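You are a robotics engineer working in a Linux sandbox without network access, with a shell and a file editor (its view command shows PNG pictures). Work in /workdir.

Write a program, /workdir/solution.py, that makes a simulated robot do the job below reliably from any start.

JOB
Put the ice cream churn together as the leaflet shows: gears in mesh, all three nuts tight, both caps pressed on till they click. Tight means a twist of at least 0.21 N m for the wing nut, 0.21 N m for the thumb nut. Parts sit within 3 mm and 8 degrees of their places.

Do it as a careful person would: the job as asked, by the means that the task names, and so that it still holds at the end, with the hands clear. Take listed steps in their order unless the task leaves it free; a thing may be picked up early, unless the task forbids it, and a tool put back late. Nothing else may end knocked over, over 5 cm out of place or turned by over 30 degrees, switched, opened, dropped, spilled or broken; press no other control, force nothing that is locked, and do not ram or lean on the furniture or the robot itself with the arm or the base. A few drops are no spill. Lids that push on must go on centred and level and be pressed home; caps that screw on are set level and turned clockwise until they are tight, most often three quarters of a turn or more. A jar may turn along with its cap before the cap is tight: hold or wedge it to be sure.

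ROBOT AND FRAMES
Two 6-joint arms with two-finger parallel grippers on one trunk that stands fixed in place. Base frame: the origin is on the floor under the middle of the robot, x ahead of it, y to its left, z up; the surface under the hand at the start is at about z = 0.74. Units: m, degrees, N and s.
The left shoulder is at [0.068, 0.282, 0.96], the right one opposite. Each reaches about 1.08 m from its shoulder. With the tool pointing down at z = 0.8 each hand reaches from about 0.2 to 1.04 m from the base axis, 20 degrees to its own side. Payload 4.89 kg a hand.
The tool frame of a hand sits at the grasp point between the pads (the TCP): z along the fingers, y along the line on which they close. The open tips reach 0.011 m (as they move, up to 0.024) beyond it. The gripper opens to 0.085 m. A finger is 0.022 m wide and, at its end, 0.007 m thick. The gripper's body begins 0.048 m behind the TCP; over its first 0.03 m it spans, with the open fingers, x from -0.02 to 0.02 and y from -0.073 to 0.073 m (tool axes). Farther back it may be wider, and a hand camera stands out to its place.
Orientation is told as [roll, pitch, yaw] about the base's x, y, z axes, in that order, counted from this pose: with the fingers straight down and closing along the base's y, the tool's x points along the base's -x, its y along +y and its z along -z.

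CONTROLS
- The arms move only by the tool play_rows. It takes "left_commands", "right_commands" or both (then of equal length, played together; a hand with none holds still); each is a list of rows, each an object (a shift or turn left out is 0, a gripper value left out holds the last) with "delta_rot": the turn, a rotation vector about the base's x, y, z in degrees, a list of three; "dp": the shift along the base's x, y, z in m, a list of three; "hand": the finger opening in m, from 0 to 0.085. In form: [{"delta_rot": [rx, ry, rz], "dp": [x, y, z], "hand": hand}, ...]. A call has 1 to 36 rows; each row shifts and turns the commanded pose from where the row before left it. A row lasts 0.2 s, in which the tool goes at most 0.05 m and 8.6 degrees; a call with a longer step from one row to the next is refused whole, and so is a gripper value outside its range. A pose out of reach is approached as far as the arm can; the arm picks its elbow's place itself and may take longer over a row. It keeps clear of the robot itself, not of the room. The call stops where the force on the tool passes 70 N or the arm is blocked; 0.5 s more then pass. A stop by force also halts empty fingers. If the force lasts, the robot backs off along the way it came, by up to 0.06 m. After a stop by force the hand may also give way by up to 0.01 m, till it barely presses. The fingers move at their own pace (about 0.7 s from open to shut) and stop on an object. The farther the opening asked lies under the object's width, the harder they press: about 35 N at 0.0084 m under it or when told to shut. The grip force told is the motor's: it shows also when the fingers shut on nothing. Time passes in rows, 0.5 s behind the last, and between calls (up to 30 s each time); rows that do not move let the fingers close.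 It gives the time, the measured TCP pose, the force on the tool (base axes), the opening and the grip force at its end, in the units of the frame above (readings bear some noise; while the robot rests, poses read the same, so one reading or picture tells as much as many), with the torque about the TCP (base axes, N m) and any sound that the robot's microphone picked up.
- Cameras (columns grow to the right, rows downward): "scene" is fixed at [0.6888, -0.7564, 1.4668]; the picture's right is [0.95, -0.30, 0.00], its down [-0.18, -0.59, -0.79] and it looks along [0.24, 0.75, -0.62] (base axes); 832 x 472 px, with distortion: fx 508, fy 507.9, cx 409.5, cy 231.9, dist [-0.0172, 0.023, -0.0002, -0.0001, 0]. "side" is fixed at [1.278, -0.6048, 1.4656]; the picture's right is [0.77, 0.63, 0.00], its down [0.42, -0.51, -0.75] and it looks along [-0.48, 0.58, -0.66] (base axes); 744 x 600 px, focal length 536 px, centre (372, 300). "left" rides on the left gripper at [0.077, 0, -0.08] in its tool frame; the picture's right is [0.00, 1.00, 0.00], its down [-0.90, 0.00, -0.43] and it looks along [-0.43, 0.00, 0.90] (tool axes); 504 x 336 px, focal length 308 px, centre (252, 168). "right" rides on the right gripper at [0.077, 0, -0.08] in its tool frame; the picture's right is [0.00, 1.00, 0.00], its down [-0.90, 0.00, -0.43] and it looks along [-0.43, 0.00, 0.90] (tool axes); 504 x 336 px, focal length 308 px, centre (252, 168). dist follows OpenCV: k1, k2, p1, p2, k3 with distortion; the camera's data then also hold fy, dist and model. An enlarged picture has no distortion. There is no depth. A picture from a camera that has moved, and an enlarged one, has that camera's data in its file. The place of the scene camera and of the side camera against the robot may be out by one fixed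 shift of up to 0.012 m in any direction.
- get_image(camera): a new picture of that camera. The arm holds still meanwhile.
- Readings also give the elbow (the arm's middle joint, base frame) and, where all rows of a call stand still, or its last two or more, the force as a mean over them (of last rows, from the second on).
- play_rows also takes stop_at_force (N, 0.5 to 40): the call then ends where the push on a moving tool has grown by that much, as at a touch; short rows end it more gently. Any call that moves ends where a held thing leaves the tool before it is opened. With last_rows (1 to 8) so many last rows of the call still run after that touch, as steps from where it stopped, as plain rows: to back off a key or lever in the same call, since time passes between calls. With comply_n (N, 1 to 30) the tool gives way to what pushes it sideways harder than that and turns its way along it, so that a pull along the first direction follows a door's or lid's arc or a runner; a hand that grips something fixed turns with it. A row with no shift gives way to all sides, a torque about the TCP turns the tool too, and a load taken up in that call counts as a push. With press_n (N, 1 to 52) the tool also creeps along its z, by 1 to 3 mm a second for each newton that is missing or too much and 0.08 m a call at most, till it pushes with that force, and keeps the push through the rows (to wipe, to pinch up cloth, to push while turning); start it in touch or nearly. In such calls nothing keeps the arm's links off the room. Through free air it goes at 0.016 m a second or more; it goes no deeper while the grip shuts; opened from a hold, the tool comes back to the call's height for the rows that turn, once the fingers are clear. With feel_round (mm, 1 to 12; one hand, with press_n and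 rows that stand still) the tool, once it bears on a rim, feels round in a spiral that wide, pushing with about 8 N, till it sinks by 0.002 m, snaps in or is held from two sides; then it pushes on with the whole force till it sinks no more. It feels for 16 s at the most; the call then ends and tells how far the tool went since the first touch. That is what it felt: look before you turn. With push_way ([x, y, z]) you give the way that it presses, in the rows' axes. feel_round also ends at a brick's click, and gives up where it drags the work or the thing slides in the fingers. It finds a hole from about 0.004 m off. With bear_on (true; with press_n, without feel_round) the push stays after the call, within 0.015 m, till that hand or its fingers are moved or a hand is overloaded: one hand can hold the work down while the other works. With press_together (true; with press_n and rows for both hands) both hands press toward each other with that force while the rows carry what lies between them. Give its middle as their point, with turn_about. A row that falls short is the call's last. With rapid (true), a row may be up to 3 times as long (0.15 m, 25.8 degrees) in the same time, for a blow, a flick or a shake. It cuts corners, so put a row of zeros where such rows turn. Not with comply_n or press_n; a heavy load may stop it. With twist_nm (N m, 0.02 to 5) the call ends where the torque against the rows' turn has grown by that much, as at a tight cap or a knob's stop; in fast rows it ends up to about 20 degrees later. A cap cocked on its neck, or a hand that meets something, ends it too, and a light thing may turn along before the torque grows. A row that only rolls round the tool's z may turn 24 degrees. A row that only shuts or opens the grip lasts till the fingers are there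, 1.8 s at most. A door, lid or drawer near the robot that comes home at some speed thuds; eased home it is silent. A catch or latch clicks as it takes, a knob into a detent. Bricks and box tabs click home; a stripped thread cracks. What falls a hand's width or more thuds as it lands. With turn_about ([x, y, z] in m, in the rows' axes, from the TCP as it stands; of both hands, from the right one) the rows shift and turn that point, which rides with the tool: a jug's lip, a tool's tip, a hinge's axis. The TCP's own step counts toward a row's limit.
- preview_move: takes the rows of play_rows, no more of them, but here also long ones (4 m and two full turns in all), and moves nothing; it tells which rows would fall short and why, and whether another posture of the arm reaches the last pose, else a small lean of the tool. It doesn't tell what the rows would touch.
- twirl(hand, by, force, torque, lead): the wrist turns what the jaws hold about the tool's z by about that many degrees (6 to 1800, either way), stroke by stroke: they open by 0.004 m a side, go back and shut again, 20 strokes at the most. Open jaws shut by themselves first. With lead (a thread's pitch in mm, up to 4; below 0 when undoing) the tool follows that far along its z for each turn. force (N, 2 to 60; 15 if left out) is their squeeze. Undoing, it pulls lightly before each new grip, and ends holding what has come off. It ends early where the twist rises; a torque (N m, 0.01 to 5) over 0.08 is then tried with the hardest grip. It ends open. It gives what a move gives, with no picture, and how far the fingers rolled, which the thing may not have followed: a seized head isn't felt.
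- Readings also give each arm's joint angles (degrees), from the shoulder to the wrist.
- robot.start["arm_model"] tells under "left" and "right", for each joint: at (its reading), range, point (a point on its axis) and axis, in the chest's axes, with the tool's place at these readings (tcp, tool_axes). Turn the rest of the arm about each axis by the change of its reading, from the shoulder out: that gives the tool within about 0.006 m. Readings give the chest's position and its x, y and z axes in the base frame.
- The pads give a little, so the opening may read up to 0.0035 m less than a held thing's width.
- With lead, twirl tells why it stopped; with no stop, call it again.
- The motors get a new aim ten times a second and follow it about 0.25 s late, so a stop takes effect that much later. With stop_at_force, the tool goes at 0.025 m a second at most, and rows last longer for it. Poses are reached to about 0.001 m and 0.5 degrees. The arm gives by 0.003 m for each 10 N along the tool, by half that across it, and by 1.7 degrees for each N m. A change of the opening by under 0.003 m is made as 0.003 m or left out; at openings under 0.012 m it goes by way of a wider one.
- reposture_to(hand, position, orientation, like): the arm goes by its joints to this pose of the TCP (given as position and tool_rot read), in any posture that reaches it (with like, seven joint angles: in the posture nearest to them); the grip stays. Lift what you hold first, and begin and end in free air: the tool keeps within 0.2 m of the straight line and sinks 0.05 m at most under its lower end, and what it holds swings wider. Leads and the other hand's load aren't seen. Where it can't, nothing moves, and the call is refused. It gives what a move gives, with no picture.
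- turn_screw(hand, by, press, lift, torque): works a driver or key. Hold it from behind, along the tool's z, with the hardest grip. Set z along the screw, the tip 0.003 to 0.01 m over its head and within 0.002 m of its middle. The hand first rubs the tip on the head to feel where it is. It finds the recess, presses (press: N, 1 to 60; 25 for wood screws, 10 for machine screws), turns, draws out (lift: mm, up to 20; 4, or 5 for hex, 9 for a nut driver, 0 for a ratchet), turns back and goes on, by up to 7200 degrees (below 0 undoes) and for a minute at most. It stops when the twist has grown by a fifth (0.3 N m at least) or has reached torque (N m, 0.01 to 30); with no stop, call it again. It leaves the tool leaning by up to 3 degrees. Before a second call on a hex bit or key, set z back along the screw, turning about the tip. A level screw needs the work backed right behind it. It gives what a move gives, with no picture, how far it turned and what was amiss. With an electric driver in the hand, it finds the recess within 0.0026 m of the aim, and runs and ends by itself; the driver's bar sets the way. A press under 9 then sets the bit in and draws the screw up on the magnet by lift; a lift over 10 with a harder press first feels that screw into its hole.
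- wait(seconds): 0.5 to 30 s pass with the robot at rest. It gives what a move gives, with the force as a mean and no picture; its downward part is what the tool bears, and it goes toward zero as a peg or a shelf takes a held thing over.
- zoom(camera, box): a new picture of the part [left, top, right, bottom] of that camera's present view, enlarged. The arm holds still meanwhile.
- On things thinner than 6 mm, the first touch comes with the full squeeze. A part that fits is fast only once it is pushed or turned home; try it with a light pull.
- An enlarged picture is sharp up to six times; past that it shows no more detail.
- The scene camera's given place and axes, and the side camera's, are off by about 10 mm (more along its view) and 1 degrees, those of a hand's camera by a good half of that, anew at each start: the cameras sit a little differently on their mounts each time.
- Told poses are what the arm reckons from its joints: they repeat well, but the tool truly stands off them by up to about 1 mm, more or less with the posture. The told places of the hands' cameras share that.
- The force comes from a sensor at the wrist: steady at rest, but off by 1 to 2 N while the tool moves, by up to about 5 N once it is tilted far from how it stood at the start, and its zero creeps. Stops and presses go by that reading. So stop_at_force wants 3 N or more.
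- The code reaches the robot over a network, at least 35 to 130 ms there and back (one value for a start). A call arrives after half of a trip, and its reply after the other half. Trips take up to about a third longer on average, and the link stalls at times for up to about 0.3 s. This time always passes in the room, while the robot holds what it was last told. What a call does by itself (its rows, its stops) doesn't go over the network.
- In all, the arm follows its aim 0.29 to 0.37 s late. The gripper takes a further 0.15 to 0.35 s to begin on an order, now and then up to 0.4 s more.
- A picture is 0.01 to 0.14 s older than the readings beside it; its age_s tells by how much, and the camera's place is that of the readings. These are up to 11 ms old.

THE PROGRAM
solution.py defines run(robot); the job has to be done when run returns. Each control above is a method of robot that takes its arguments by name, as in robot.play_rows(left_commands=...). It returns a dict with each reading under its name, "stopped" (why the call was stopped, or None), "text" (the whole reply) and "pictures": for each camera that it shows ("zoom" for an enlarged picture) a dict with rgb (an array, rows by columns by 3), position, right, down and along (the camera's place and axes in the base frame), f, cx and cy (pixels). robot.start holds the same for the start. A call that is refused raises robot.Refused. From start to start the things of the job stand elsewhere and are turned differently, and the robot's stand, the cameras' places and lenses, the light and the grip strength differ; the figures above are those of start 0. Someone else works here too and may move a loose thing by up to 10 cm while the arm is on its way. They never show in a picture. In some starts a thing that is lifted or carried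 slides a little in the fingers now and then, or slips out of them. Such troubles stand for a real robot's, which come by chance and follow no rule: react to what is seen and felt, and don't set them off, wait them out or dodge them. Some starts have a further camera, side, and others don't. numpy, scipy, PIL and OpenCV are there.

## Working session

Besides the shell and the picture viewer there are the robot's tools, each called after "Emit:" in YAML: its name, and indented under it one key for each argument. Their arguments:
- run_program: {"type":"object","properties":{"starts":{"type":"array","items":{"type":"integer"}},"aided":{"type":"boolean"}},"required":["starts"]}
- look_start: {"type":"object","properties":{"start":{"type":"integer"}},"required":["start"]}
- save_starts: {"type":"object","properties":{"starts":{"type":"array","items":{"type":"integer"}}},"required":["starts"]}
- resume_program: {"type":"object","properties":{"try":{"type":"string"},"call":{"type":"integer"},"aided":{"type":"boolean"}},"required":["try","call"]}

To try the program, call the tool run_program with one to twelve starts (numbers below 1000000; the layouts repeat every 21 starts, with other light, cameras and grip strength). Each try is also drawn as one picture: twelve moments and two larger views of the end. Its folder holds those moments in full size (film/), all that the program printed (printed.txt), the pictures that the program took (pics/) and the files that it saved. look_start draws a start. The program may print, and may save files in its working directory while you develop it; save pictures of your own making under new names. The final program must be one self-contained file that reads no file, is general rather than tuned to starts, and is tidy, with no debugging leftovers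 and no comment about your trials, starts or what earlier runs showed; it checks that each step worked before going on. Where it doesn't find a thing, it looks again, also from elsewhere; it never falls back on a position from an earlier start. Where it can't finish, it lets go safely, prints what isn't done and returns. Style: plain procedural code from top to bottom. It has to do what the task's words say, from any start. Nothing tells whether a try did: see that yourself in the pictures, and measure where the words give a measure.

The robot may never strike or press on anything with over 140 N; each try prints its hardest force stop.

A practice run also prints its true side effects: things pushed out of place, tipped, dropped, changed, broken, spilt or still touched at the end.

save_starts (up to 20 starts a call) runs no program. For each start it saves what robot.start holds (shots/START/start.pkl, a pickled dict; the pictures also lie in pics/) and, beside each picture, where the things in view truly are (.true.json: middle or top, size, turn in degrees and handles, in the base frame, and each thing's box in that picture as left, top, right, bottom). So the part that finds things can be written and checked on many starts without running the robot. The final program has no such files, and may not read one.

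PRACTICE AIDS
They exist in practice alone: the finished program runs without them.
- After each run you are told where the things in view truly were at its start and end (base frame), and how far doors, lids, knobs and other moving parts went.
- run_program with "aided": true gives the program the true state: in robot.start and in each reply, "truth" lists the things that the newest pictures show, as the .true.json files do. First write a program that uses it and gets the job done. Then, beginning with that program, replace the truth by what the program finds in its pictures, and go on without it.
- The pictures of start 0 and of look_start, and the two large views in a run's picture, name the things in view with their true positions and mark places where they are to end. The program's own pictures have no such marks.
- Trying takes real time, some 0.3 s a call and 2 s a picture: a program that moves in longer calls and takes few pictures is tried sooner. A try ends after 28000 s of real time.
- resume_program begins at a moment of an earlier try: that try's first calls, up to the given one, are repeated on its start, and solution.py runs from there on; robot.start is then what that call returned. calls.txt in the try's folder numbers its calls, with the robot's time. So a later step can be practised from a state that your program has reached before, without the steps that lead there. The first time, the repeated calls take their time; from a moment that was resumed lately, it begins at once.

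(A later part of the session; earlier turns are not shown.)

```bash
cd /workdir; cat src/30_fit.py src/35_detect.py
```

```text
# ---------------------------------------------------------------- fitting shapes to pictures

def project(view, points, camera=None):
    local = apply(inverse(view["camera"] if camera is None else camera), points)
    return view["centre"] + view["f"] * local[..., :2] / np.maximum(local[..., 2:], 1e-3)


def inside(view, pixels):
    margin = view.get("margin", 3)
    width, height = view["size"]
    return ((pixels[..., 0] >= margin) & (pixels[..., 0] < width - 1 - margin)
            & (pixels[..., 1] >= margin) & (pixels[..., 1] < height - 1 - margin))


def sample(image, pixels):
    pixels = pixels.astype(np.float32)
    return cv2.remap(image, pixels[..., 0], pixels[..., 1], cv2.INTER_LINEAR, borderMode=cv2.BORDER_REPLICATE)


def lens_of(taken):
    return {"f": taken["f"], "centre": np.array([taken["cx"], taken["cy"]]) - 0.5, "size": taken["rgb"].shape[1::-1]}


def finger_mask(view, tool, opening):
    """The pixels that the camera's own gripper covers."""
    mask = np.zeros(view["size"][::-1], np.uint8)
    for item in gripper_shape(opening)[4:]:
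        corners = corners_of(item, 0.7 * MM)
        corners[:, 2] = np.maximum(corners[:, 2], -0.085)
        pixels = np.clip(project(view, apply(tool, corners)), -2e4, 2e4).astype(np.int32)
        cv2.fillConvexPoly(mask, cv2.convexHull(pixels), 1)
    return mask > 0


def make_view(taken, tool, opening, correction):
    """A picture ready for fitting. The camera's place comes from the tool's reading, its axes from the picture."""
    told = tool @ MOUNT
    told[:3, :3] = Rotation.from_matrix(np.column_stack([taken[k] for k in ("right", "down", "along")])).as_matrix()
    image = cv2.GaussianBlur(np.log(taken["rgb"].astype(np.float32) + 40.0), (0, 0), 0.8)
    view = dict(lens_of(taken), told=told, camera=told @ correction, rgb=taken["rgb"], image=image, screens=[], tool=tool, opening=opening)
    view["fingers"] = finger_mask(view, tool, opening)
    return view


def visible_edges(view, shape, pose, camera=None):
    """The shape's outline points that the view shows: points (shape's frame), pixels, normals, mask."""
    camera = view["camera"] if camera is None else camera
    eye = apply(inverse(pose), camera[:3, 3])
    points, tangents = outline(shape, eye)
    pixels = project(view, apply(pose, points), camera)
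    along = project(view, apply(pose, points + tangents * 1e-4), camera) - pixels
    normals = along[:, ::-1] * (1, -1) / (np.linalg.norm(along, axis=1, keepdims=True) + 1e-12)
    shown = inside(view, pixels) & ~hidden(shape, points, eye)
    if "margin" not in view:
        shown[shown] = ~view["fingers"][tuple(pixels[shown, ::-1].astype(int).T)]
    for other, place in view["screens"]:
        into = inverse(place)
        shown &= ~hidden(other, apply(into @ pose, points), apply(into, camera[:3, 3]))
    return points, pixels, normals, shown


def nearest_edges(view, pixels, normals, spread):
    """For each point the offset (pixels, along its normal) and strength of the best edge close by."""
    steps = np.arange(-np.ceil(2.5 * spread) - 1, np.ceil(2.5 * spread) + 1.25, 0.5)
    across = pixels[:, None] + steps[None, :, None] * normals[:, None]
    tangents = normals[:, None, ::-1] * (1, -1)
    profile = sum(sample(view["image"], across + k * tangents) for k in (-1.5, 0, 1.5)) / 3
    slope = np.linalg.norm(profile[:, 2:] - profile[:, :-2], axis=2)
    before, here, after = slope[:, :-2], slope[:, 1:-1], slope[:, 2:]
    merit = np.sqrt(here) * np.exp(-0.5 * (steps[2:-2] / spread) ** 2) * (here >= before) * (here > after)
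    best = (np.arange(len(pixels)), merit.argmax(1))
    bend = np.minimum(before[best] - 2 * here[best] + after[best], -1e-6)
    offset = steps[2:-2][best[1]] + 0.5 * np.clip(0.5 * (before[best] - after[best]) / bend, -1, 1)
    return offset, here[best] * (merit[best] > 0)


def adjust(layout, loose, spreads=(4, 3, 2, 1.5, 1.2, 1.2)):
    """Find the values for which layout(values), a list of (view, shape, pose, camera), matches the pictures.

    loose gives how far from zero each value may be expected to lie. Returns the values and
    the share of the outline that found an edge."""
    loose = np.array(loose, float)
    values, support = np.zeros(len(loose)), 0.0
    for spread in spreads:
        aims = []
        for view, shape, pose, camera in layout(values):
            points, pixels, normals, shown = visible_edges(view, shape, pose, camera)
            offset, strength = nearest_edges(view, pixels, normals, spread)
            aims.append((points[shown], normals[shown], (pixels + offset[:, None] * normals)[shown], strength[shown]))
        strength = np.concatenate([aim[3] for aim in aims])
        if len(strength) < 12:
            return values, 0.0

        def misfit(trial):
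            return np.concatenate([((project(view, apply(pose, points), camera) - pixels) * normals).sum(1)
                                   for (view, _, pose, camera), (points, normals, pixels, _) in zip(layout(trial), aims)])

        error = misfit(values)
        slopes = np.column_stack([(misfit(values + step * 1e-3) - error) * 1e3 for step in np.diag(loose)])
        trust, step = strength ** 2 / (strength ** 2 + 0.03 ** 2), np.zeros(len(loose))
        for _ in range(5):
            weight = trust / (1 + ((error + slopes @ step) / (0.5 * spread)) ** 2) / 4
            step = -np.linalg.solve((slopes.T * weight) @ slopes + np.eye(len(loose)),
                                    (slopes.T * weight) @ error + values / loose)
        values = values + step * loose
        support = float(np.mean(trust * (np.abs(error + slopes @ step) < 1.2)))
    return values, support


def edge_maps(view, reach):
    """How clearly an edge with each of eight normals passes within reach (pixels) of each pixel."""
    maps = view.setdefault("maps", {})
    if reach not in maps:
        across, down = (cv2.Sobel(view["image"], cv2.CV_32F, *order, scale=0.125) for order in ((1, 0), (0, 1)))
        angles = np.arange(8, dtype=np.float32) * np.float32(np.pi / 8)
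        slopes = [np.linalg.norm(across * np.cos(a) + down * np.sin(a), axis=2) for a in angles]
        layers = []
        for i in range(8):
            pure = np.maximum(slopes[i] - 1.5 * slopes[(i + 4) % 8], 0)
            clear = pure ** 2 / (pure ** 2 + 0.03 ** 2)
            if reach > 1:
                clear = cv2.dilate(clear, np.ones((2 * (reach // 2) + 1,) * 2, np.uint8))
            layers.append(cv2.GaussianBlur(clear, (0, 0), 0.5 * reach))
        maps[reach] = np.stack(layers)
    return maps[reach]


def shifted_pixels(view, points, shifts):
    """The whole pixels of the points under each shift, and which of them are in the picture and free of the fingers."""
    into = inverse(view["camera"])
    local = apply(into, points).astype(np.float32)[None] + (shifts @ into[:3, :3].T).astype(np.float32)[:, None]
    pixels = np.rint(view["centre"] + view["f"] * local[..., :2] / np.maximum(local[..., 2:], 1e-3)).astype(np.int32)
    within = inside(view, pixels)
    pixels *= within[..., None]
    return pixels, within & ~view["fingers"][pixels[..., 1], pixels[..., 0]]


def scan(view, shape, pose, shifts, reach):
    """For each shift of the pose, the sum of edge evidence along the outline and the number of points in view."""
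    total, count = np.zeros(len(shifts)), np.zeros(len(shifts))
    tiles = np.unique(np.rint(shifts[:, :2] / 0.08) @ (1, 1000), return_inverse=True)[1]
    for tile in range(tiles.max() + 1):
        cells = tiles == tile
        middle = shifts[cells].mean(0)
        trial = shifted(pose, middle)
        if len(shifts) > cells.sum() and not inside(dict(view, margin=-120), project(view, trial[:3, 3])):
            continue
        points, _, normals, shown = visible_edges(dict(view, margin=-60), shape, trial)
        pixels, within = shifted_pixels(view, apply(trial, points[shown]), shifts[cells] - middle)
        layer = np.rint(np.arctan2(normals[shown, 1], normals[shown, 0]) * 8 / np.pi).astype(int) % 8
        total[cells] = (edge_maps(view, reach)[layer, pixels[..., 1], pixels[..., 0]] * within).sum(1)
        count[cells] = within.sum(1)
    return total, count


def span(half, step):
    count = int(np.ceil(half / step - 1e-9))
    return np.arange(-count, count + 1) * step


def search(views, shape, pose, half, yaw_half=0.0, rises=(0.0,), reach=3):
    """The level shift (and yaw, and rise) of the pose at which the shape lies best on the pictures' edges."""
    pixel = min(np.linalg.norm(view["camera"][:3, 3] - pose[:3, 3]) / view["f"] for view in views)
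    step = max(reach * pixel, half / 20)
    reach = int(round(step / pixel))
    extent = extent_of(shape)
    shifts = np.stack(np.meshgrid(span(half, step), span(half, step), rises), -1).reshape(-1, 3)
    best = (-1.0, pose)
    for yaw in span(yaw_half, min(np.degrees(1.2 * step / extent), 6.0)):
        trial = turned(pose, (0, 0, yaw))
        total, count = np.sum([scan(view, shape, trial, shifts, reach) for view in views], 0)
        score = total / np.maximum(count, 0.8 * count.max() + 1)
        if score.max() > best[0]:
            best = (float(score.max()), shifted(trial, shifts[score.argmax()]))
    return best[1], best[0]


def nudged(pose, values, about=None):
    """The pose moved by [x, y, z, and a rotation vector in degrees], in base axes."""
    return shifted(turned(pose, values[3:6], about), values[:3])


def refine(views, shape, pose, loose, about=None, spreads=(4, 3, 2, 1.5, 1.2, 1.2)):
    """The pose settled on the pictures' edges; loose holds the six allowances of nudged()."""
    free = np.eye(6)[np.array(loose) > 0]

    def layout(values):
        trial = nudged(pose, values @ free, about)
        return [(view, shape, trial, view["camera"]) for view in views]

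    values, support = adjust(layout, free @ loose, spreads)
    return nudged(pose, values @ free, about), support


# ---------------------------------------------------------------- finding parts in wide pictures

# colour: ranges of hue (degrees), saturation and brightness, against the table's white
COLOURS = {
    "wood": (22, 48, 0.18, 0.9, 0.25, 2.0), "green": (110, 195, 0.28, 1.0, 0.06, 0.65),
    "red": (-15, 9, 0.5, 1.0, 0.14, 2.0), "gold": (33, 56, 0.48, 1.0, 0.25, 1.3),
    "brown": (9, 26, 0.36, 0.9, 0.15, 0.68), "black": (-90, 270, 0.0, 0.6, 0.0, 0.3),
    "dark": (-90, 270, 0.0, 1.0, 0.0, 0.6), "cream": (28, 75, 0.04, 0.35, 0.55, 2.0),
    "pale": (-90, 270, 0.0, 0.32, 0.4, 3.0), "steel": (-90, 270, 0.0, 0.28, 0.25, 3.0),
}


def colour_map(view, colour):
    maps = view.setdefault("maps", {})
    if "hsv" not in maps:
        pixels = view["rgb"][::4, ::4].reshape(-1, 3).astype(np.float32) + 1
        greyness = pixels.min(1) / pixels.max(1)
        pale = pixels[greyness >= min(0.62, np.percentile(greyness, 80))]
        white = np.median(pale[pale.sum(1) >= np.median(pale.sum(1))], 0)
        maps["hsv"] = cv2.cvtColor(cv2.GaussianBlur(view["rgb"] / white, (0, 0), 0.6), cv2.COLOR_RGB2HSV)
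        maps["hsv"][..., 0] = wrap(maps["hsv"][..., 0] - 90) + 90
    if colour not in maps:
        ranges = np.array(COLOURS[colour])
        mask = ((maps["hsv"] >= ranges[::2]) & (maps["hsv"] <= ranges[1::2])).all(2)
        maps[colour] = cv2.dilate(mask.astype(np.float32), np.ones((2, 2), np.uint8))
    return maps[colour]


def colour_hits(views, colour, points):
    """For each point, in how many views it has the colour and in how many it shows at all."""
    hits = np.zeros((len(points), 2), np.float32)
    for view in views:
        pixels, within = (part[0] for part in shifted_pixels(view, points, np.zeros((1, 3))))
        hits[:, 0] += colour_map(view, colour)[pixels[:, 1], pixels[:, 0]] * within
        hits[:, 1] += within
    return hits


def colour_share(views, shape, pose, grid, plans):
    """For the pose moved to each point of a level grid, how well its patches have their colours (0 to 1)."""
    step, size, sums = grid[0, 1, 0] - grid[0, 0, 0], grid.shape[1::-1], {}
    for _, points, colour in (item for item in shape if item[0] == "patch"):
        for x, y, z in apply(pose, points) - pose[:3, 3]:
            key = (colour, round(z / 0.002))
            if key not in plans:
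                plans[key] = colour_hits(views, colour, grid.reshape(-1, 3) + z * UP).reshape(*grid.shape[:2], 2)
            moved = cv2.warpAffine(plans[key], np.array([[1, 0, -x / step], [0, 1, -y / step]]), size)
            sums[colour] = sums.get(colour, 0) + moved
    return np.prod([total[..., 0] / (total[..., 1] + 0.5) for total in sums.values()], 0).ravel() ** (1 / len(sums))


def likeness(views, shape, pose):
    """How well the shape's patches have their colours at the pose (0 to 1)."""
    sums = {}
    for _, points, colour in (item for item in shape if item[0] == "patch"):
        sums[colour] = sums.get(colour, 0) + colour_hits(views, colour, apply(pose, points)).sum(0)
    return np.prod([hits / (count + 0.5) for hits, count in sums.values()]) ** (1 / len(sums))


def candidates(views, shape, symmetry, pose, half, others, count=4):
    """The likeliest places of the shape, as (score, pose), best first.

    The pose is shifted by up to half (x and y) and turned about the upright; others are the
    (shape, pose) of the things whose places are taken."""
    extent = extent_of(shape)
    step = max(0.003, extent / 25)
    turn = np.clip(np.degrees(1.5 * step / extent), 4, 20)
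    grid = np.stack(np.meshgrid(span(half[0] + extent, step), span(half[1] + extent, step), 0.0), -1)[:, :, 0]
    shifts = grid.reshape(-1, 3)
    allowed = (np.abs(shifts[:, :2]) <= np.array(half) + step).all(1)
    for other, place in others:
        near = np.flatnonzero(np.hypot(*(shifts + pose[:3, 3] - place[:3, 3])[:, :2].T) < extent_of(other) + 0.01)
        feet = shifts[near] + (pose[0, 3], pose[1, 3], place[2, 3] + 0.004)
        allowed[near] &= depth_outside(other, apply(inverse(place), feet)) > 0.004
    plans, likely = {}, []
    trials = [turned(pose, (0, 0, yaw)) for yaw in (np.arange(0, symmetry, turn) if symmetry else [0.0])]
    shares = [colour_share(views, shape, trial, grid + pose[:3, 3], plans) * allowed for trial in trials]
    least = max(0.3, 0.7 * np.max(shares) * (extent > 0.04 and symmetry > 0))
    for trial, share in zip(trials, shares):
        cells = np.argsort(-share)[:int(2e5 / len(trials) ** 1.5)]
        cells = cells[share[cells] > least]
        if len(cells):
            total, shown = 0, 0.3 * len(outline(shape, np.ones(3))[0])
            for view in views:
                reach = max(2, int(round(step * view["f"] / (view["camera"][2, 3] - pose[2, 3] + 0.03))))
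                evidence, points = scan(view, shape, trial, shifts[cells], reach)
                total, shown = total + evidence, shown + points
            score = total / shown * np.sqrt(share[cells])
            likely += [(score[i], shifted(trial, shifts[cells[i]])) for i in np.argsort(-score)[:150]]
    picked = []
    for _, trial in sorted(likely, key=lambda entry: -entry[0]):
        if len(picked) < count and all(gap(trial[:3, 3], other[:3, 3]) > max(0.015, extent / 3) for other in picked):
            picked.append(trial)
    results = []
    for trial in picked:
        showing = sorted(views, key=lambda view: -visible_edges(view, shape, trial)[3].sum())[:3]
        trial, _ = search(showing, shape, trial, 1.5 * step, 2 * turn * bool(symmetry), reach=2)
        trial, support = refine(showing, shape, trial, (0.003, 0.003, 0, 0, 0, 4 * bool(symmetry)), spreads=(2, 1.5, 1.2))
        seen = sum(visible_edges(view, shape, trial)[3].mean() for view in showing)
        results.append((support * np.sqrt(likeness(showing, shape, trial) * seen / (seen + 0.25)), trial))
    return sorted(results, key=lambda entry: -entry[0])
```

```bash
cd /workdir; cat src/40_motion.py src/50_world.py src/60_look.py
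```

```text
# ---------------------------------------------------------------- the arms

SIDE = {"left": 1.0, "right": -1.0}
OTHER = {"left": "right", "right": "left"}
DOWN = frame(turn=(0, 180, 0))
MOUNT = frame((0.077, 0, -0.08)) @ frame(turn=(0, -25.4, 0)) @ frame(turn=(0, 0, 90))
ARM_OFFSET, WRIST_LINK, HAND_LENGTH, ARM_LENGTH = 0.134, 0.100, 0.242, 0.817
WRIST_RANGE = 165.0
TABLE_HEIGHT = 0.74

now = {}


class Trouble(Exception):
    """A step did not work."""


def tool_pose(position, yaw=0.0, tilt=0.0):
    """The tool pointing down at that yaw; tilt > 0 swings the fingers away from the camera's side."""
    return frame(position, (0, 0, yaw)) @ frame(turn=(0, -tilt, 0)) @ DOWN


def arm_heading(hand, pose):
    wrist = pose[:3, 3] - HAND_LENGTH * pose[:3, 2] - now["shoulder"][hand]
    return bearing(wrist) + SIDE[hand] * np.degrees(np.arcsin(min(1.0, ARM_OFFSET / np.hypot(*wrist[:2]))))


def lean_and_yaw(hand, pose):
    """The tool's lean from straight down (a rotation vector) and its yaw on the branch that the wrist has."""
    axis = np.cross(-UP, pose[:3, 2])
    lean = axis / (np.linalg.norm(axis) + 1e-12) * np.degrees(np.arccos(np.clip(-pose[2, 2], -1, 1)))
    facing = arm_heading(hand, pose)
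    return lean, facing + wrap(yaw_of(frame(turn=-lean) @ pose @ DOWN) - facing)


def wrist_link(hand, pose):
    """The level normal of the arm's plane, and the direction of the link between the first two wrist joints."""
    normal = heading(arm_heading(hand, pose) + 90)
    link = np.cross(pose[:3, 2], normal)
    return normal, link / np.linalg.norm(link)


def wrist_joints(hand, pose):
    """The two wrist joints behind the tool and the end of the forearm."""
    normal, link = wrist_link(hand, pose)
    second = pose[:3, 3] - HAND_LENGTH * pose[:3, 2]
    first = second - WRIST_LINK * link
    return np.array([second, first, first - ((first - now["shoulder"][hand]) @ normal) * normal])


def stretch(hand, pose):
    """The distance from shoulder to wrist, and the angle of the last joint, with the tool at the pose."""
    link = wrist_link(hand, pose)[1]
    roll = np.degrees(np.arctan2(link @ pose[:3, 1], -link @ pose[:3, 0]))
    return np.linalg.norm(wrist_joints(hand, pose)[2] - now["shoulder"][hand]), roll


def reachable(hand, pose, spare=0.008):
    length, roll = stretch(hand, pose)
    return length < ARM_LENGTH - spare and abs(roll) < WRIST_RANGE


def note(reply):
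    """Take over the readings of a reply."""
    for hand in SIDE:
        if hand + "_position" in reply:
            pose = frame(reply[hand + "_position"])
            pose[:3, :3] = Rotation.from_euler("xyz", reply[hand + "_tool_rot"], degrees=True).as_matrix()
            now["tool"][hand] = pose @ DOWN
            now["force"][hand] = np.array(reply[hand + "_contact_force"])
            now["torque"][hand] = np.array(reply[hand + "_ft_torque"])
            now["opening"][hand] = reply[hand + "_opening"]
    now["reply"] = reply
    return reply


def between(hand, start, end, step=0.04, angle=8.0):
    """Evenly spaced poses from start (left out) to end."""
    (lean0, yaw0), (lean1, yaw1) = lean_and_yaw(hand, start), lean_and_yaw(hand, end)
    shift = end[:3, 3] - start[:3, 3]
    count = int(np.ceil(max(1e-6, np.linalg.norm(shift) / step, (np.linalg.norm(lean1 - lean0) + abs(yaw1 - yaw0)) / angle)))
    return [frame(start[:3, 3] + share * shift, lean0 + share * (lean1 - lean0))
            @ frame(turn=(0, 0, yaw0 + share * (yaw1 - yaw0))) @ DOWN for share in np.arange(1, count + 1) / count]


def play(hand, poses, opening=None, **options):
    """Send the tool through the poses, one row each. Returns why it stopped, or None."""
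    path = [now["aim"][hand], *poses]
    rows = [{"dp": (end[:3, 3] - start[:3, 3]).tolist(), "delta_rot": turn_between(start, end).tolist()}
            for start, end in zip(path, poses)]
    if opening is not None:
        rows[0]["hand"] = float(np.clip(opening, 0, 0.085))
    for first in range(0, len(rows), 36):
        stopped = note(now["robot"].play_rows(**{hand + "_commands": rows[first:first + 36]}, **options))["stopped"]
        if stopped:
            break
    aim, tool = path[-1], now["tool"][hand]
    if stopped:
        passed = [nudged(start, share * np.append(row["dp"], row["delta_rot"]))
                  for start, row in zip(path, rows) for share in np.linspace(0, 1, 81)]
        aim = min(passed, key=lambda pose: np.linalg.norm(pose[:3] - tool[:3], axis=0) @ (0.02, 0.02, 0.02, 1))
    if "press_n" in options:
        way = np.array(options.get("push_way", tool[:3, 2]))
        aim = shifted(aim, way * (way @ (tool - aim)[:3, 3]))
    astray = np.linalg.norm((aim - tool)[:3, 3]) > 0.004 or np.linalg.norm(turn_between(aim, tool)) > 2.5
    now["aim"][hand] = tool if astray or "feel_round" in options else aim
    return stopped


def go(hand, *poses, opening=None, step=0.04, angle=8.0, **options):
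    """Move in straight lines through the poses."""
    path = [now["aim"][hand]]
    for pose in poses:
        path += between(hand, path[-1], pose, step, angle)
    return play(hand, path[1:], opening, **options)


def move(hand, *poses, **options):
    """Go through the poses in free air."""
    stopped = go(hand, *poses, **options)
    if stopped:
        raise Trouble("the " + hand + " hand was stopped on its way: " + stopped)


def trim(hand, pose, within=0.0004, tries=3):
    """In free air, correct the aim until the measured tool is at the pose."""
    for _ in range(tries):
        miss, twist = pose[:3, 3] - now["tool"][hand][:3, 3], turn_between(now["tool"][hand], pose)
        if np.hypot(*miss[:2]) < within and abs(miss[2]) < 2 * within and np.linalg.norm(twist) < 0.35:
            break
        move(hand, nudged(now["aim"][hand], np.concatenate([miss, twist])))
    now["aim"][hand] = pose if np.linalg.norm(pose[:3, 3] - now["tool"][hand][:3, 3]) < 0.002 else now["tool"][hand]


def set_jaws(hand, opening):
    play(hand, [now["aim"][hand]], opening)
    return now["opening"][hand]


# ---------------------------------------------------------------- the hand cameras

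def camera_at(hand, tool):
    return tool @ MOUNT @ now["correction"][hand]


def picture(hand, points=None, border=0.0):
    """A view from the hand's camera, enlarged around the points (plus a border, in m) if there are any."""
    camera = camera_at(hand, now["tool"][hand])
    if points is None:
        taken = now["robot"].get_image(camera=hand)["pictures"][hand]
    else:
        lens = now["lens"][hand]
        size, pixels = np.array(lens["size"], float), project(lens, points, camera)
        extra = border * lens["f"] / np.linalg.norm(np.mean(points, 0) - camera[:3, 3])
        low, high = np.clip(pixels.min(0) - extra, 0, size), np.clip(pixels.max(0) + extra, 0, size)
        half = size / 2 * np.clip(((high - low) / size).max(), 1 / 6, 1)
        middle = np.clip((low + high) / 2, half, size - half)
        box = [int(round(value)) for value in (*(middle - half), *(middle + half))]
        taken = now["robot"].zoom(camera=hand, box=box)["pictures"]["zoom"]
    return make_view(taken, now["tool"][hand], now["opening"][hand], now["correction"][hand])


def wake(robot):
    now.clear()
    for key in ("tool", "force", "torque", "opening", "shoulder", "lens", "correction", "table", "parts", "held", "bias"):
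        now[key] = {}
    note(robot.start)
    now.update(robot=robot, aim=dict(now["tool"]), fitted=["tub"], views=[])
    for hand in SIDE:
        now["shoulder"][hand] = np.array(robot.start["chest position"]) + robot.start["arm_model"][hand]["point"][0]
        now["lens"][hand] = lens_of(robot.start["pictures"][hand])
        now["correction"][hand], now["table"][hand] = np.eye(4), TABLE_HEIGHT


# ---------------------------------------------------------------- where things are, and room for the hands

COARSE_SKINS = {kind: skin(shape, 0.006 if len(skin(shape, 0.006)) < 800 else 0.012) for kind, (shape, _) in KINDS.items()}
SIZES = {kind: np.linalg.norm(points, axis=1).max() for kind, points in COARSE_SKINS.items()}
SKINS = {kind: skin(shape, 0.002 if SIZES[kind] < 0.1 else 0.004) for kind, (shape, _) in KINDS.items()}


def kind_of(name):
    return name.rstrip(" 12")


def shape_of(name):
    return KINDS[kind_of(name)][0]


def pose_of(name):
    for hand, (held, hold) in now["held"].items():
        if held == name:
            return now["tool"][hand] @ hold
    return now["parts"][name]


def scenery(*left_out):
    """The poses, by name, of all known things but those."""
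    return {name: pose_of(name) for name in now["parts"] if name not in left_out}


def body_of(name, pose=None):
    return apply(pose_of(name) if pose is None else pose, COARSE_SKINS[kind_of(name)])


def cloud_of(places):
    return np.vstack([np.full((1, 3), 9.0)] + [apply(pose, SKINS[kind_of(name)]) for name, pose in places.items()])


def segment_distance(points, start, end):
    along = end - start
    share = np.clip((points - start) @ along / (along @ along + 1e-12), 0, 1)
    return np.linalg.norm(points - start - share[:, None] * along, axis=1)


def hand_room(hand, tool, opening, cloud):
    """The least distance from the gripper and wrist to the cloud's points, and from its bulk to the table."""
    shape = gripper_shape(opening)
    local = apply(inverse(tool), cloud)
    near = local[(local[:, 2] < 0.05) & (np.abs(local[:, 0] - 0.02) < 0.105) & (np.abs(local[:, 1]) < 0.12)]
    room = min(0.025, depth_outside(shape, near).min(initial=1.0))
    bulk = np.vstack([corners_of(item) for item in shape[:4] if item[0] == "box"])
    room = min(room, apply(tool, bulk)[:, 2].min() - now["table"][hand])
    joints = wrist_joints(hand, tool)
    if joints[:, 2].min() < cloud[1:, 2].max(initial=0) + 0.09:
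        room = min(room, *(segment_distance(cloud, a, b).min() - 0.06 for a, b in zip(joints, joints[1:])))
    return min(room, joints[:, 2].min() - 0.06 - now["table"][hand])


def part_room(name, pose, places):
    """The least distance from a part at the pose to the other things."""
    body, room = body_of(name, pose), 0.05
    for other, place in places.items():
        if np.linalg.norm(body - place[:3, 3], axis=1).min() < 0.05 + SIZES[kind_of(other)]:
            room = min(room, depth_outside(shape_of(other), apply(inverse(place), body)).min())
    return room


def raised(hand, pose, height):
    """The pose at that height (if it is lower), drawn toward the shoulder as far as the arm needs."""
    pose = shifted(pose, (0, 0, max(0.0, height - pose[2, 3])))
    inward = heading(bearing(now["shoulder"][hand] - pose[:3, 3]))
    while stretch(hand, pose)[0] > ARM_LENGTH - 0.008:
        pose = shifted(pose, 0.004 * inward)
    return pose


def route(hand, goal, opening):
    """Way points up, across and down to the goal that keep the hand and its load clear of things."""
    held, hold = now["held"].get(hand, (None, None))
    places, start = scenery(held), now["aim"][hand]
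    cloud = cloud_of(places)
    for height in np.arange(min(start[2, 3], goal[2, 3]), 1.2, 0.02):
        ends = raised(hand, start, height), raised(hand, goal, height)
        if all(hand_room(hand, tool, opening, cloud) > 0.018
               and (not held or part_room(held, tool @ hold, places) > 0.018
                    and body_of(held, tool @ hold)[:, 2].min() > now["table"][hand] + 0.012)
               for tool in [ends[0]] + between(hand, *ends, 0.02, 12.0)):
            return [*ends, goal]
    raise Trouble("there is no free way for the " + hand + " hand")


def travel(hand, goal, opening=None):
    """Take the hand, and what it holds, to the goal over the top of things."""
    if gap(now["aim"][OTHER[hand]][:3, 3], goal[:3, 3]) < 0.35 and "gripper" not in now["parts"]:
        park(OTHER[hand])
    move(hand, *route(hand, goal, max(now["opening"][hand], opening or 0.0)), opening=opening)


def park(hand):
    goal = tool_pose(now["shoulder"][hand] + (0.48, 0.0, 0.1))
    if gap(now["aim"][hand][:3, 3], goal[:3, 3]) > 0.01:
        move(hand, *route(hand, goal, now["opening"][hand]))


def touch(hand, point, reach=0.006):
    """Bring the shut finger tips down on a point. Returns the height at which they meet something."""
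    tool = tool_pose(point + tip_reach(0.0) * UP, lean_and_yaw(hand, now["aim"][hand])[1])
    travel(hand, shifted(tool, reach * UP), 0.0)
    trim(hand, shifted(tool, reach * UP))
    if not go(hand, shifted(tool, -reach * UP), stop_at_force=4):
        raise Trouble("the " + hand + " hand felt nothing where it should")
    return now["tool"][hand][2, 3] - tip_reach(0.0)


# ---------------------------------------------------------------- looking at parts

BENCH = ((0.615, 1.12), (-0.6, 0.6))
SURVEY = {"left": ((0.68, 0.05, 0), (0.68, 0.36, 0), (0.8, 0.14, 12), (0.8, 0.38, 12)),
          "right": ((0.68, -0.05, 0), (0.68, -0.36, 0), (0.8, -0.14, 12), (0.8, -0.38, 12))}
LOOSE = ("tub", "frame", "stand", "lid", "can", "crank", "small gear", "large gear", "shaft cap", "grip cap", "grip",
         "thumb nut", "wing nut 1", "wing nut 2")
IN_STAND = {"dasher": (0, 0.029, 0.015), "slat 1": (0.025, -0.029, 0.008), "slat 2": (-0.025, -0.029, 0.008)}


def screened(view, name):
    """The view, told which other things may hide the named part."""
    eye, target = view["camera"][:3, 3], body_of(name).mean(0)
    reach = np.linalg.norm(body_of(name) - target, axis=1).max()
    view["screens"] = [(shape_of(other), place) for other, place in scenery(name).items()
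                       if segment_distance(body_of(other), eye, target).min() < reach + 0.01]
    return view


def close_up(hand, name, border=0.012):
    return screened(picture(hand, body_of(name), border), name)


def share_in_sight(hand, tool, name, middle, radius):
    """How much of a part's outline around the middle the camera would see from that pose of the tool."""
    view = dict(now["lens"][hand], camera=camera_at(hand, tool))
    view["fingers"] = finger_mask(view, tool, 0.085)
    shape, pose = shape_of(name), pose_of(name)
    points, _, _, facing = visible_edges(dict(view, margin=-1e4, screens=[]), shape, pose)
    facing &= np.linalg.norm(apply(pose, points) - middle, axis=1) < radius
    return (visible_edges(screened(view, name), shape, pose)[3] & facing).sum() / (facing.sum() + 0.1)


def viewpoint(hand, name, turn, middle, radius):
    """A free pose of the tool with a clear, steep view of a part's spot, as near that turn of the wrist as may be."""
    cloud, best = cloud_of(scenery()), (np.inf, None)
    options = [(abs(swing) / 300 + tilt / 150 + rise * 1.5, swing, tilt, rise)
               for swing in (0, 30, -30, 60, -60, 90, -90) for tilt in (0, 12, 24) for rise in (0.05, 0.09, 0.15, 0.22)]
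    for cost, swing, tilt, rise in sorted(options):
        if best[0] < cost:
            break
        tool = tool_pose(middle, arm_heading(hand, tool_pose(middle)) + turn + swing, tilt)
        tool = raised(hand, shifted(tool, -rise * tool[:3, 2]), 0.0)
        if reachable(hand, tool) and hand_room(hand, tool, 0.085, cloud) > 0.018:
            cost += 1.2 * (1 - share_in_sight(hand, tool, name, middle, radius)) + gap(tool[:3, 3], middle)
            best = min(best, (cost, tool), key=lambda entry: entry[0])
    if best[1] is None:
        raise Trouble("the " + name + " can't be looked at")
    return best[1]


def look_round(hand, name, turns, features=()):
    """Views of a part from several sides: of all of it, or of its features (x, y, z, radius in mm)."""
    body, views = body_of(name), []
    spots = [(apply(pose_of(name), np.array(feature[:3]) * MM), feature[3] * MM) for feature in features]
    for middle, radius in spots or [(np.append(pose_of(name)[:2, 3], body[:, 2].max()), 1.0)]:
        facing = stretch(hand, now["aim"][hand])[1]
        for turn in sorted(turns, reverse=bool(facing < 0)):
            travel(hand, viewpoint(hand, name, turn, middle, radius), 0.085)
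            views.append(screened(picture(hand, [middle], radius), name) if spots else close_up(hand, name))
    return views


def settle(views, name, half, rises=(0.0,), height=0.001, lean=0.0):
    """Fit a part near its known pose. Returns the pose and the share of its outline that was found."""
    shape, symmetry = KINDS[kind_of(name)]
    pose, _ = search(views, shape, pose_of(name), half, 10.0 * bool(symmetry), rises)
    return refine(views, shape, pose, (0.003, 0.003, height, lean, lean, 4 * bool(symmetry)))


def confirm(views, name, half, least=0.45, **allowances):
    """If the views show the part about where it was, note its pose and return True."""
    pose, support = settle(views, name, half, **allowances)
    if support > least:
        now["parts"][name] = pose
    return support > least


def solve_mount(views, guess):
    """The correction to the camera's told place that makes all views of the gear frame agree."""
    shape = KINDS["frame"][0]
    marks = np.array([[110, 0, 10], [-110, 0, 10], [0, 0, 10], [0, 20, 10], [0, -20, 10]]) * MM
    seen = []
    for view in views:
        pose, _ = search([view], shape, guess, 0.03, 4, rises=span(0.02, 0.01))
        pose, _ = refine([view], shape, pose, (0.005, 0.005, 0.008, 1, 1, 2))
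        seen.append(project(view, apply(pose, marks)))

    def unpack(values):
        return frame(values[:3], values[3:6]), nudged(guess, [*values[6:9], 0, 0, values[9]])

    def misfit(values):
        correction, pose = unpack(values)
        errors = [project(view, apply(pose, marks), view["told"] @ correction) - pixels for view, pixels in zip(views, seen)]
        return np.append(errors, values[8] / 0.003)

    def layout(values):
        correction, pose = unpack(rough + values)
        return [(view, shape, pose, view["told"] @ correction) for view in views]

    loose = np.array([0.003] * 3 + [0.5] * 3 + [0.003] * 3 + [1.0])
    rough = least_squares(misfit, np.zeros(10), loss="soft_l1", x_scale=loose).x
    fine, support = adjust(layout, loose)
    return (*unpack(rough + fine), support)


def calibrate(hand):
    """Find how the hand's camera really sits, and the table's height, by looking at the gear frame and touching it."""
    middle = now["parts"]["frame"][:3, 3] + (-0.03, 0.02 * SIDE[hand], 0.22)
    facing = arm_heading(hand, tool_pose(middle))
    stations = [((0, 0, 0), facing + turn * SIDE[hand], 0) for turn in (-135, -45, 45, 135)]
    stations += [((-0.02, -0.09, 0), 0, 0), ((-0.02, 0.09, 0), 0, 0), ((-0.12, 0, 0), 0, 20), ((0, 0, 0.1), 0, -10)]
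    views = []
    for shift, yaw, tilt in stations:
        travel(hand, raised(hand, tool_pose(middle + shift, yaw, tilt), 0.0), 0.085)
        views.append(picture(hand, body_of("frame"), 0.03))
    correction, pose, support = solve_mount(views, now["parts"]["frame"])
    if support < 0.65:
        raise Trouble("the " + hand + " camera could not be calibrated")
    now["correction"][hand], now["parts"]["frame"], now["table"][hand] = correction, pose, pose[2, 3]
    ends = apply(pose, [(0.085, 0, 0.01), (-0.085, 0, 0.01)])
    rise = touch(hand, ends[np.argmax(ends[:, 1] * SIDE[hand])]) - ends[0, 2]
    now["correction"][hand] = inverse(MOUNT) @ frame((0, 0, -rise)) @ MOUNT @ correction
    now["table"][hand] += rise


def free_hands():
    return [hand for hand in SIDE if hand not in now["held"]]


def survey():
    """Take wide views of the bench with the hands that are free."""
    now["views"] = []
    for hand in free_hands():
        for x, y, tilt in SURVEY[hand]:
            travel(hand, raised(hand, tool_pose((x, y, now["table"][hand] + 0.28), 0.0, tilt), 0.0), 0.085)
            now["views"].append(dict(picture(hand), hand=hand))


def spot(name, middle=None, half=None):
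    """The likeliest standing places of a part in the wide views, as (score, pose), around a point or anywhere."""
    others = [(shape_of(other), place) for other, place in scenery(name, "gripper").items()]
    for view in now["views"]:
        view.update(screens=others, camera=view["told"] @ now["correction"][view["hand"]])
    if middle is None:
        middle, half = np.mean(BENCH, 1), np.ptp(BENCH, axis=1) / 2
    pose = upright(middle[0], middle[1], np.mean(list(now["table"].values())))
    return [entry for entry in candidates(now["views"], *KINDS[kind_of(name)], pose, half, others) if entry[0] > 0.3]


def put_in_place(name, pose):
    """Note the pose of a part, and with it of what it carries."""
    if name == "tub":
        pose = upright(*pose[:3, 3], wrap(yaw_of(pose) + 90, 180) - 90)
        for other in now["fitted"][1:]:
            now["parts"][other] = pose @ inverse(now["parts"]["tub"]) @ now["parts"][other]
    if name == "stand":
        now["parts"].update({other: pose @ frame(place) for other, place in IN_STAND.items() if other not in now["fitted"]})
    now["parts"][name] = pose


def take_stock():
    """Find in the wide views every part that still stands on the bench."""
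    for name in LOOSE:
        if name == "tub" or name not in now["fitted"]:
            found = spot(name, now["parts"][name][:3, 3], (0.012, 0.012)) if name in now["parts"] else []
            if not found or found[0][0] < 0.6:
                found = spot(name)
            if found:
                put_in_place(name, found[0][1])
```

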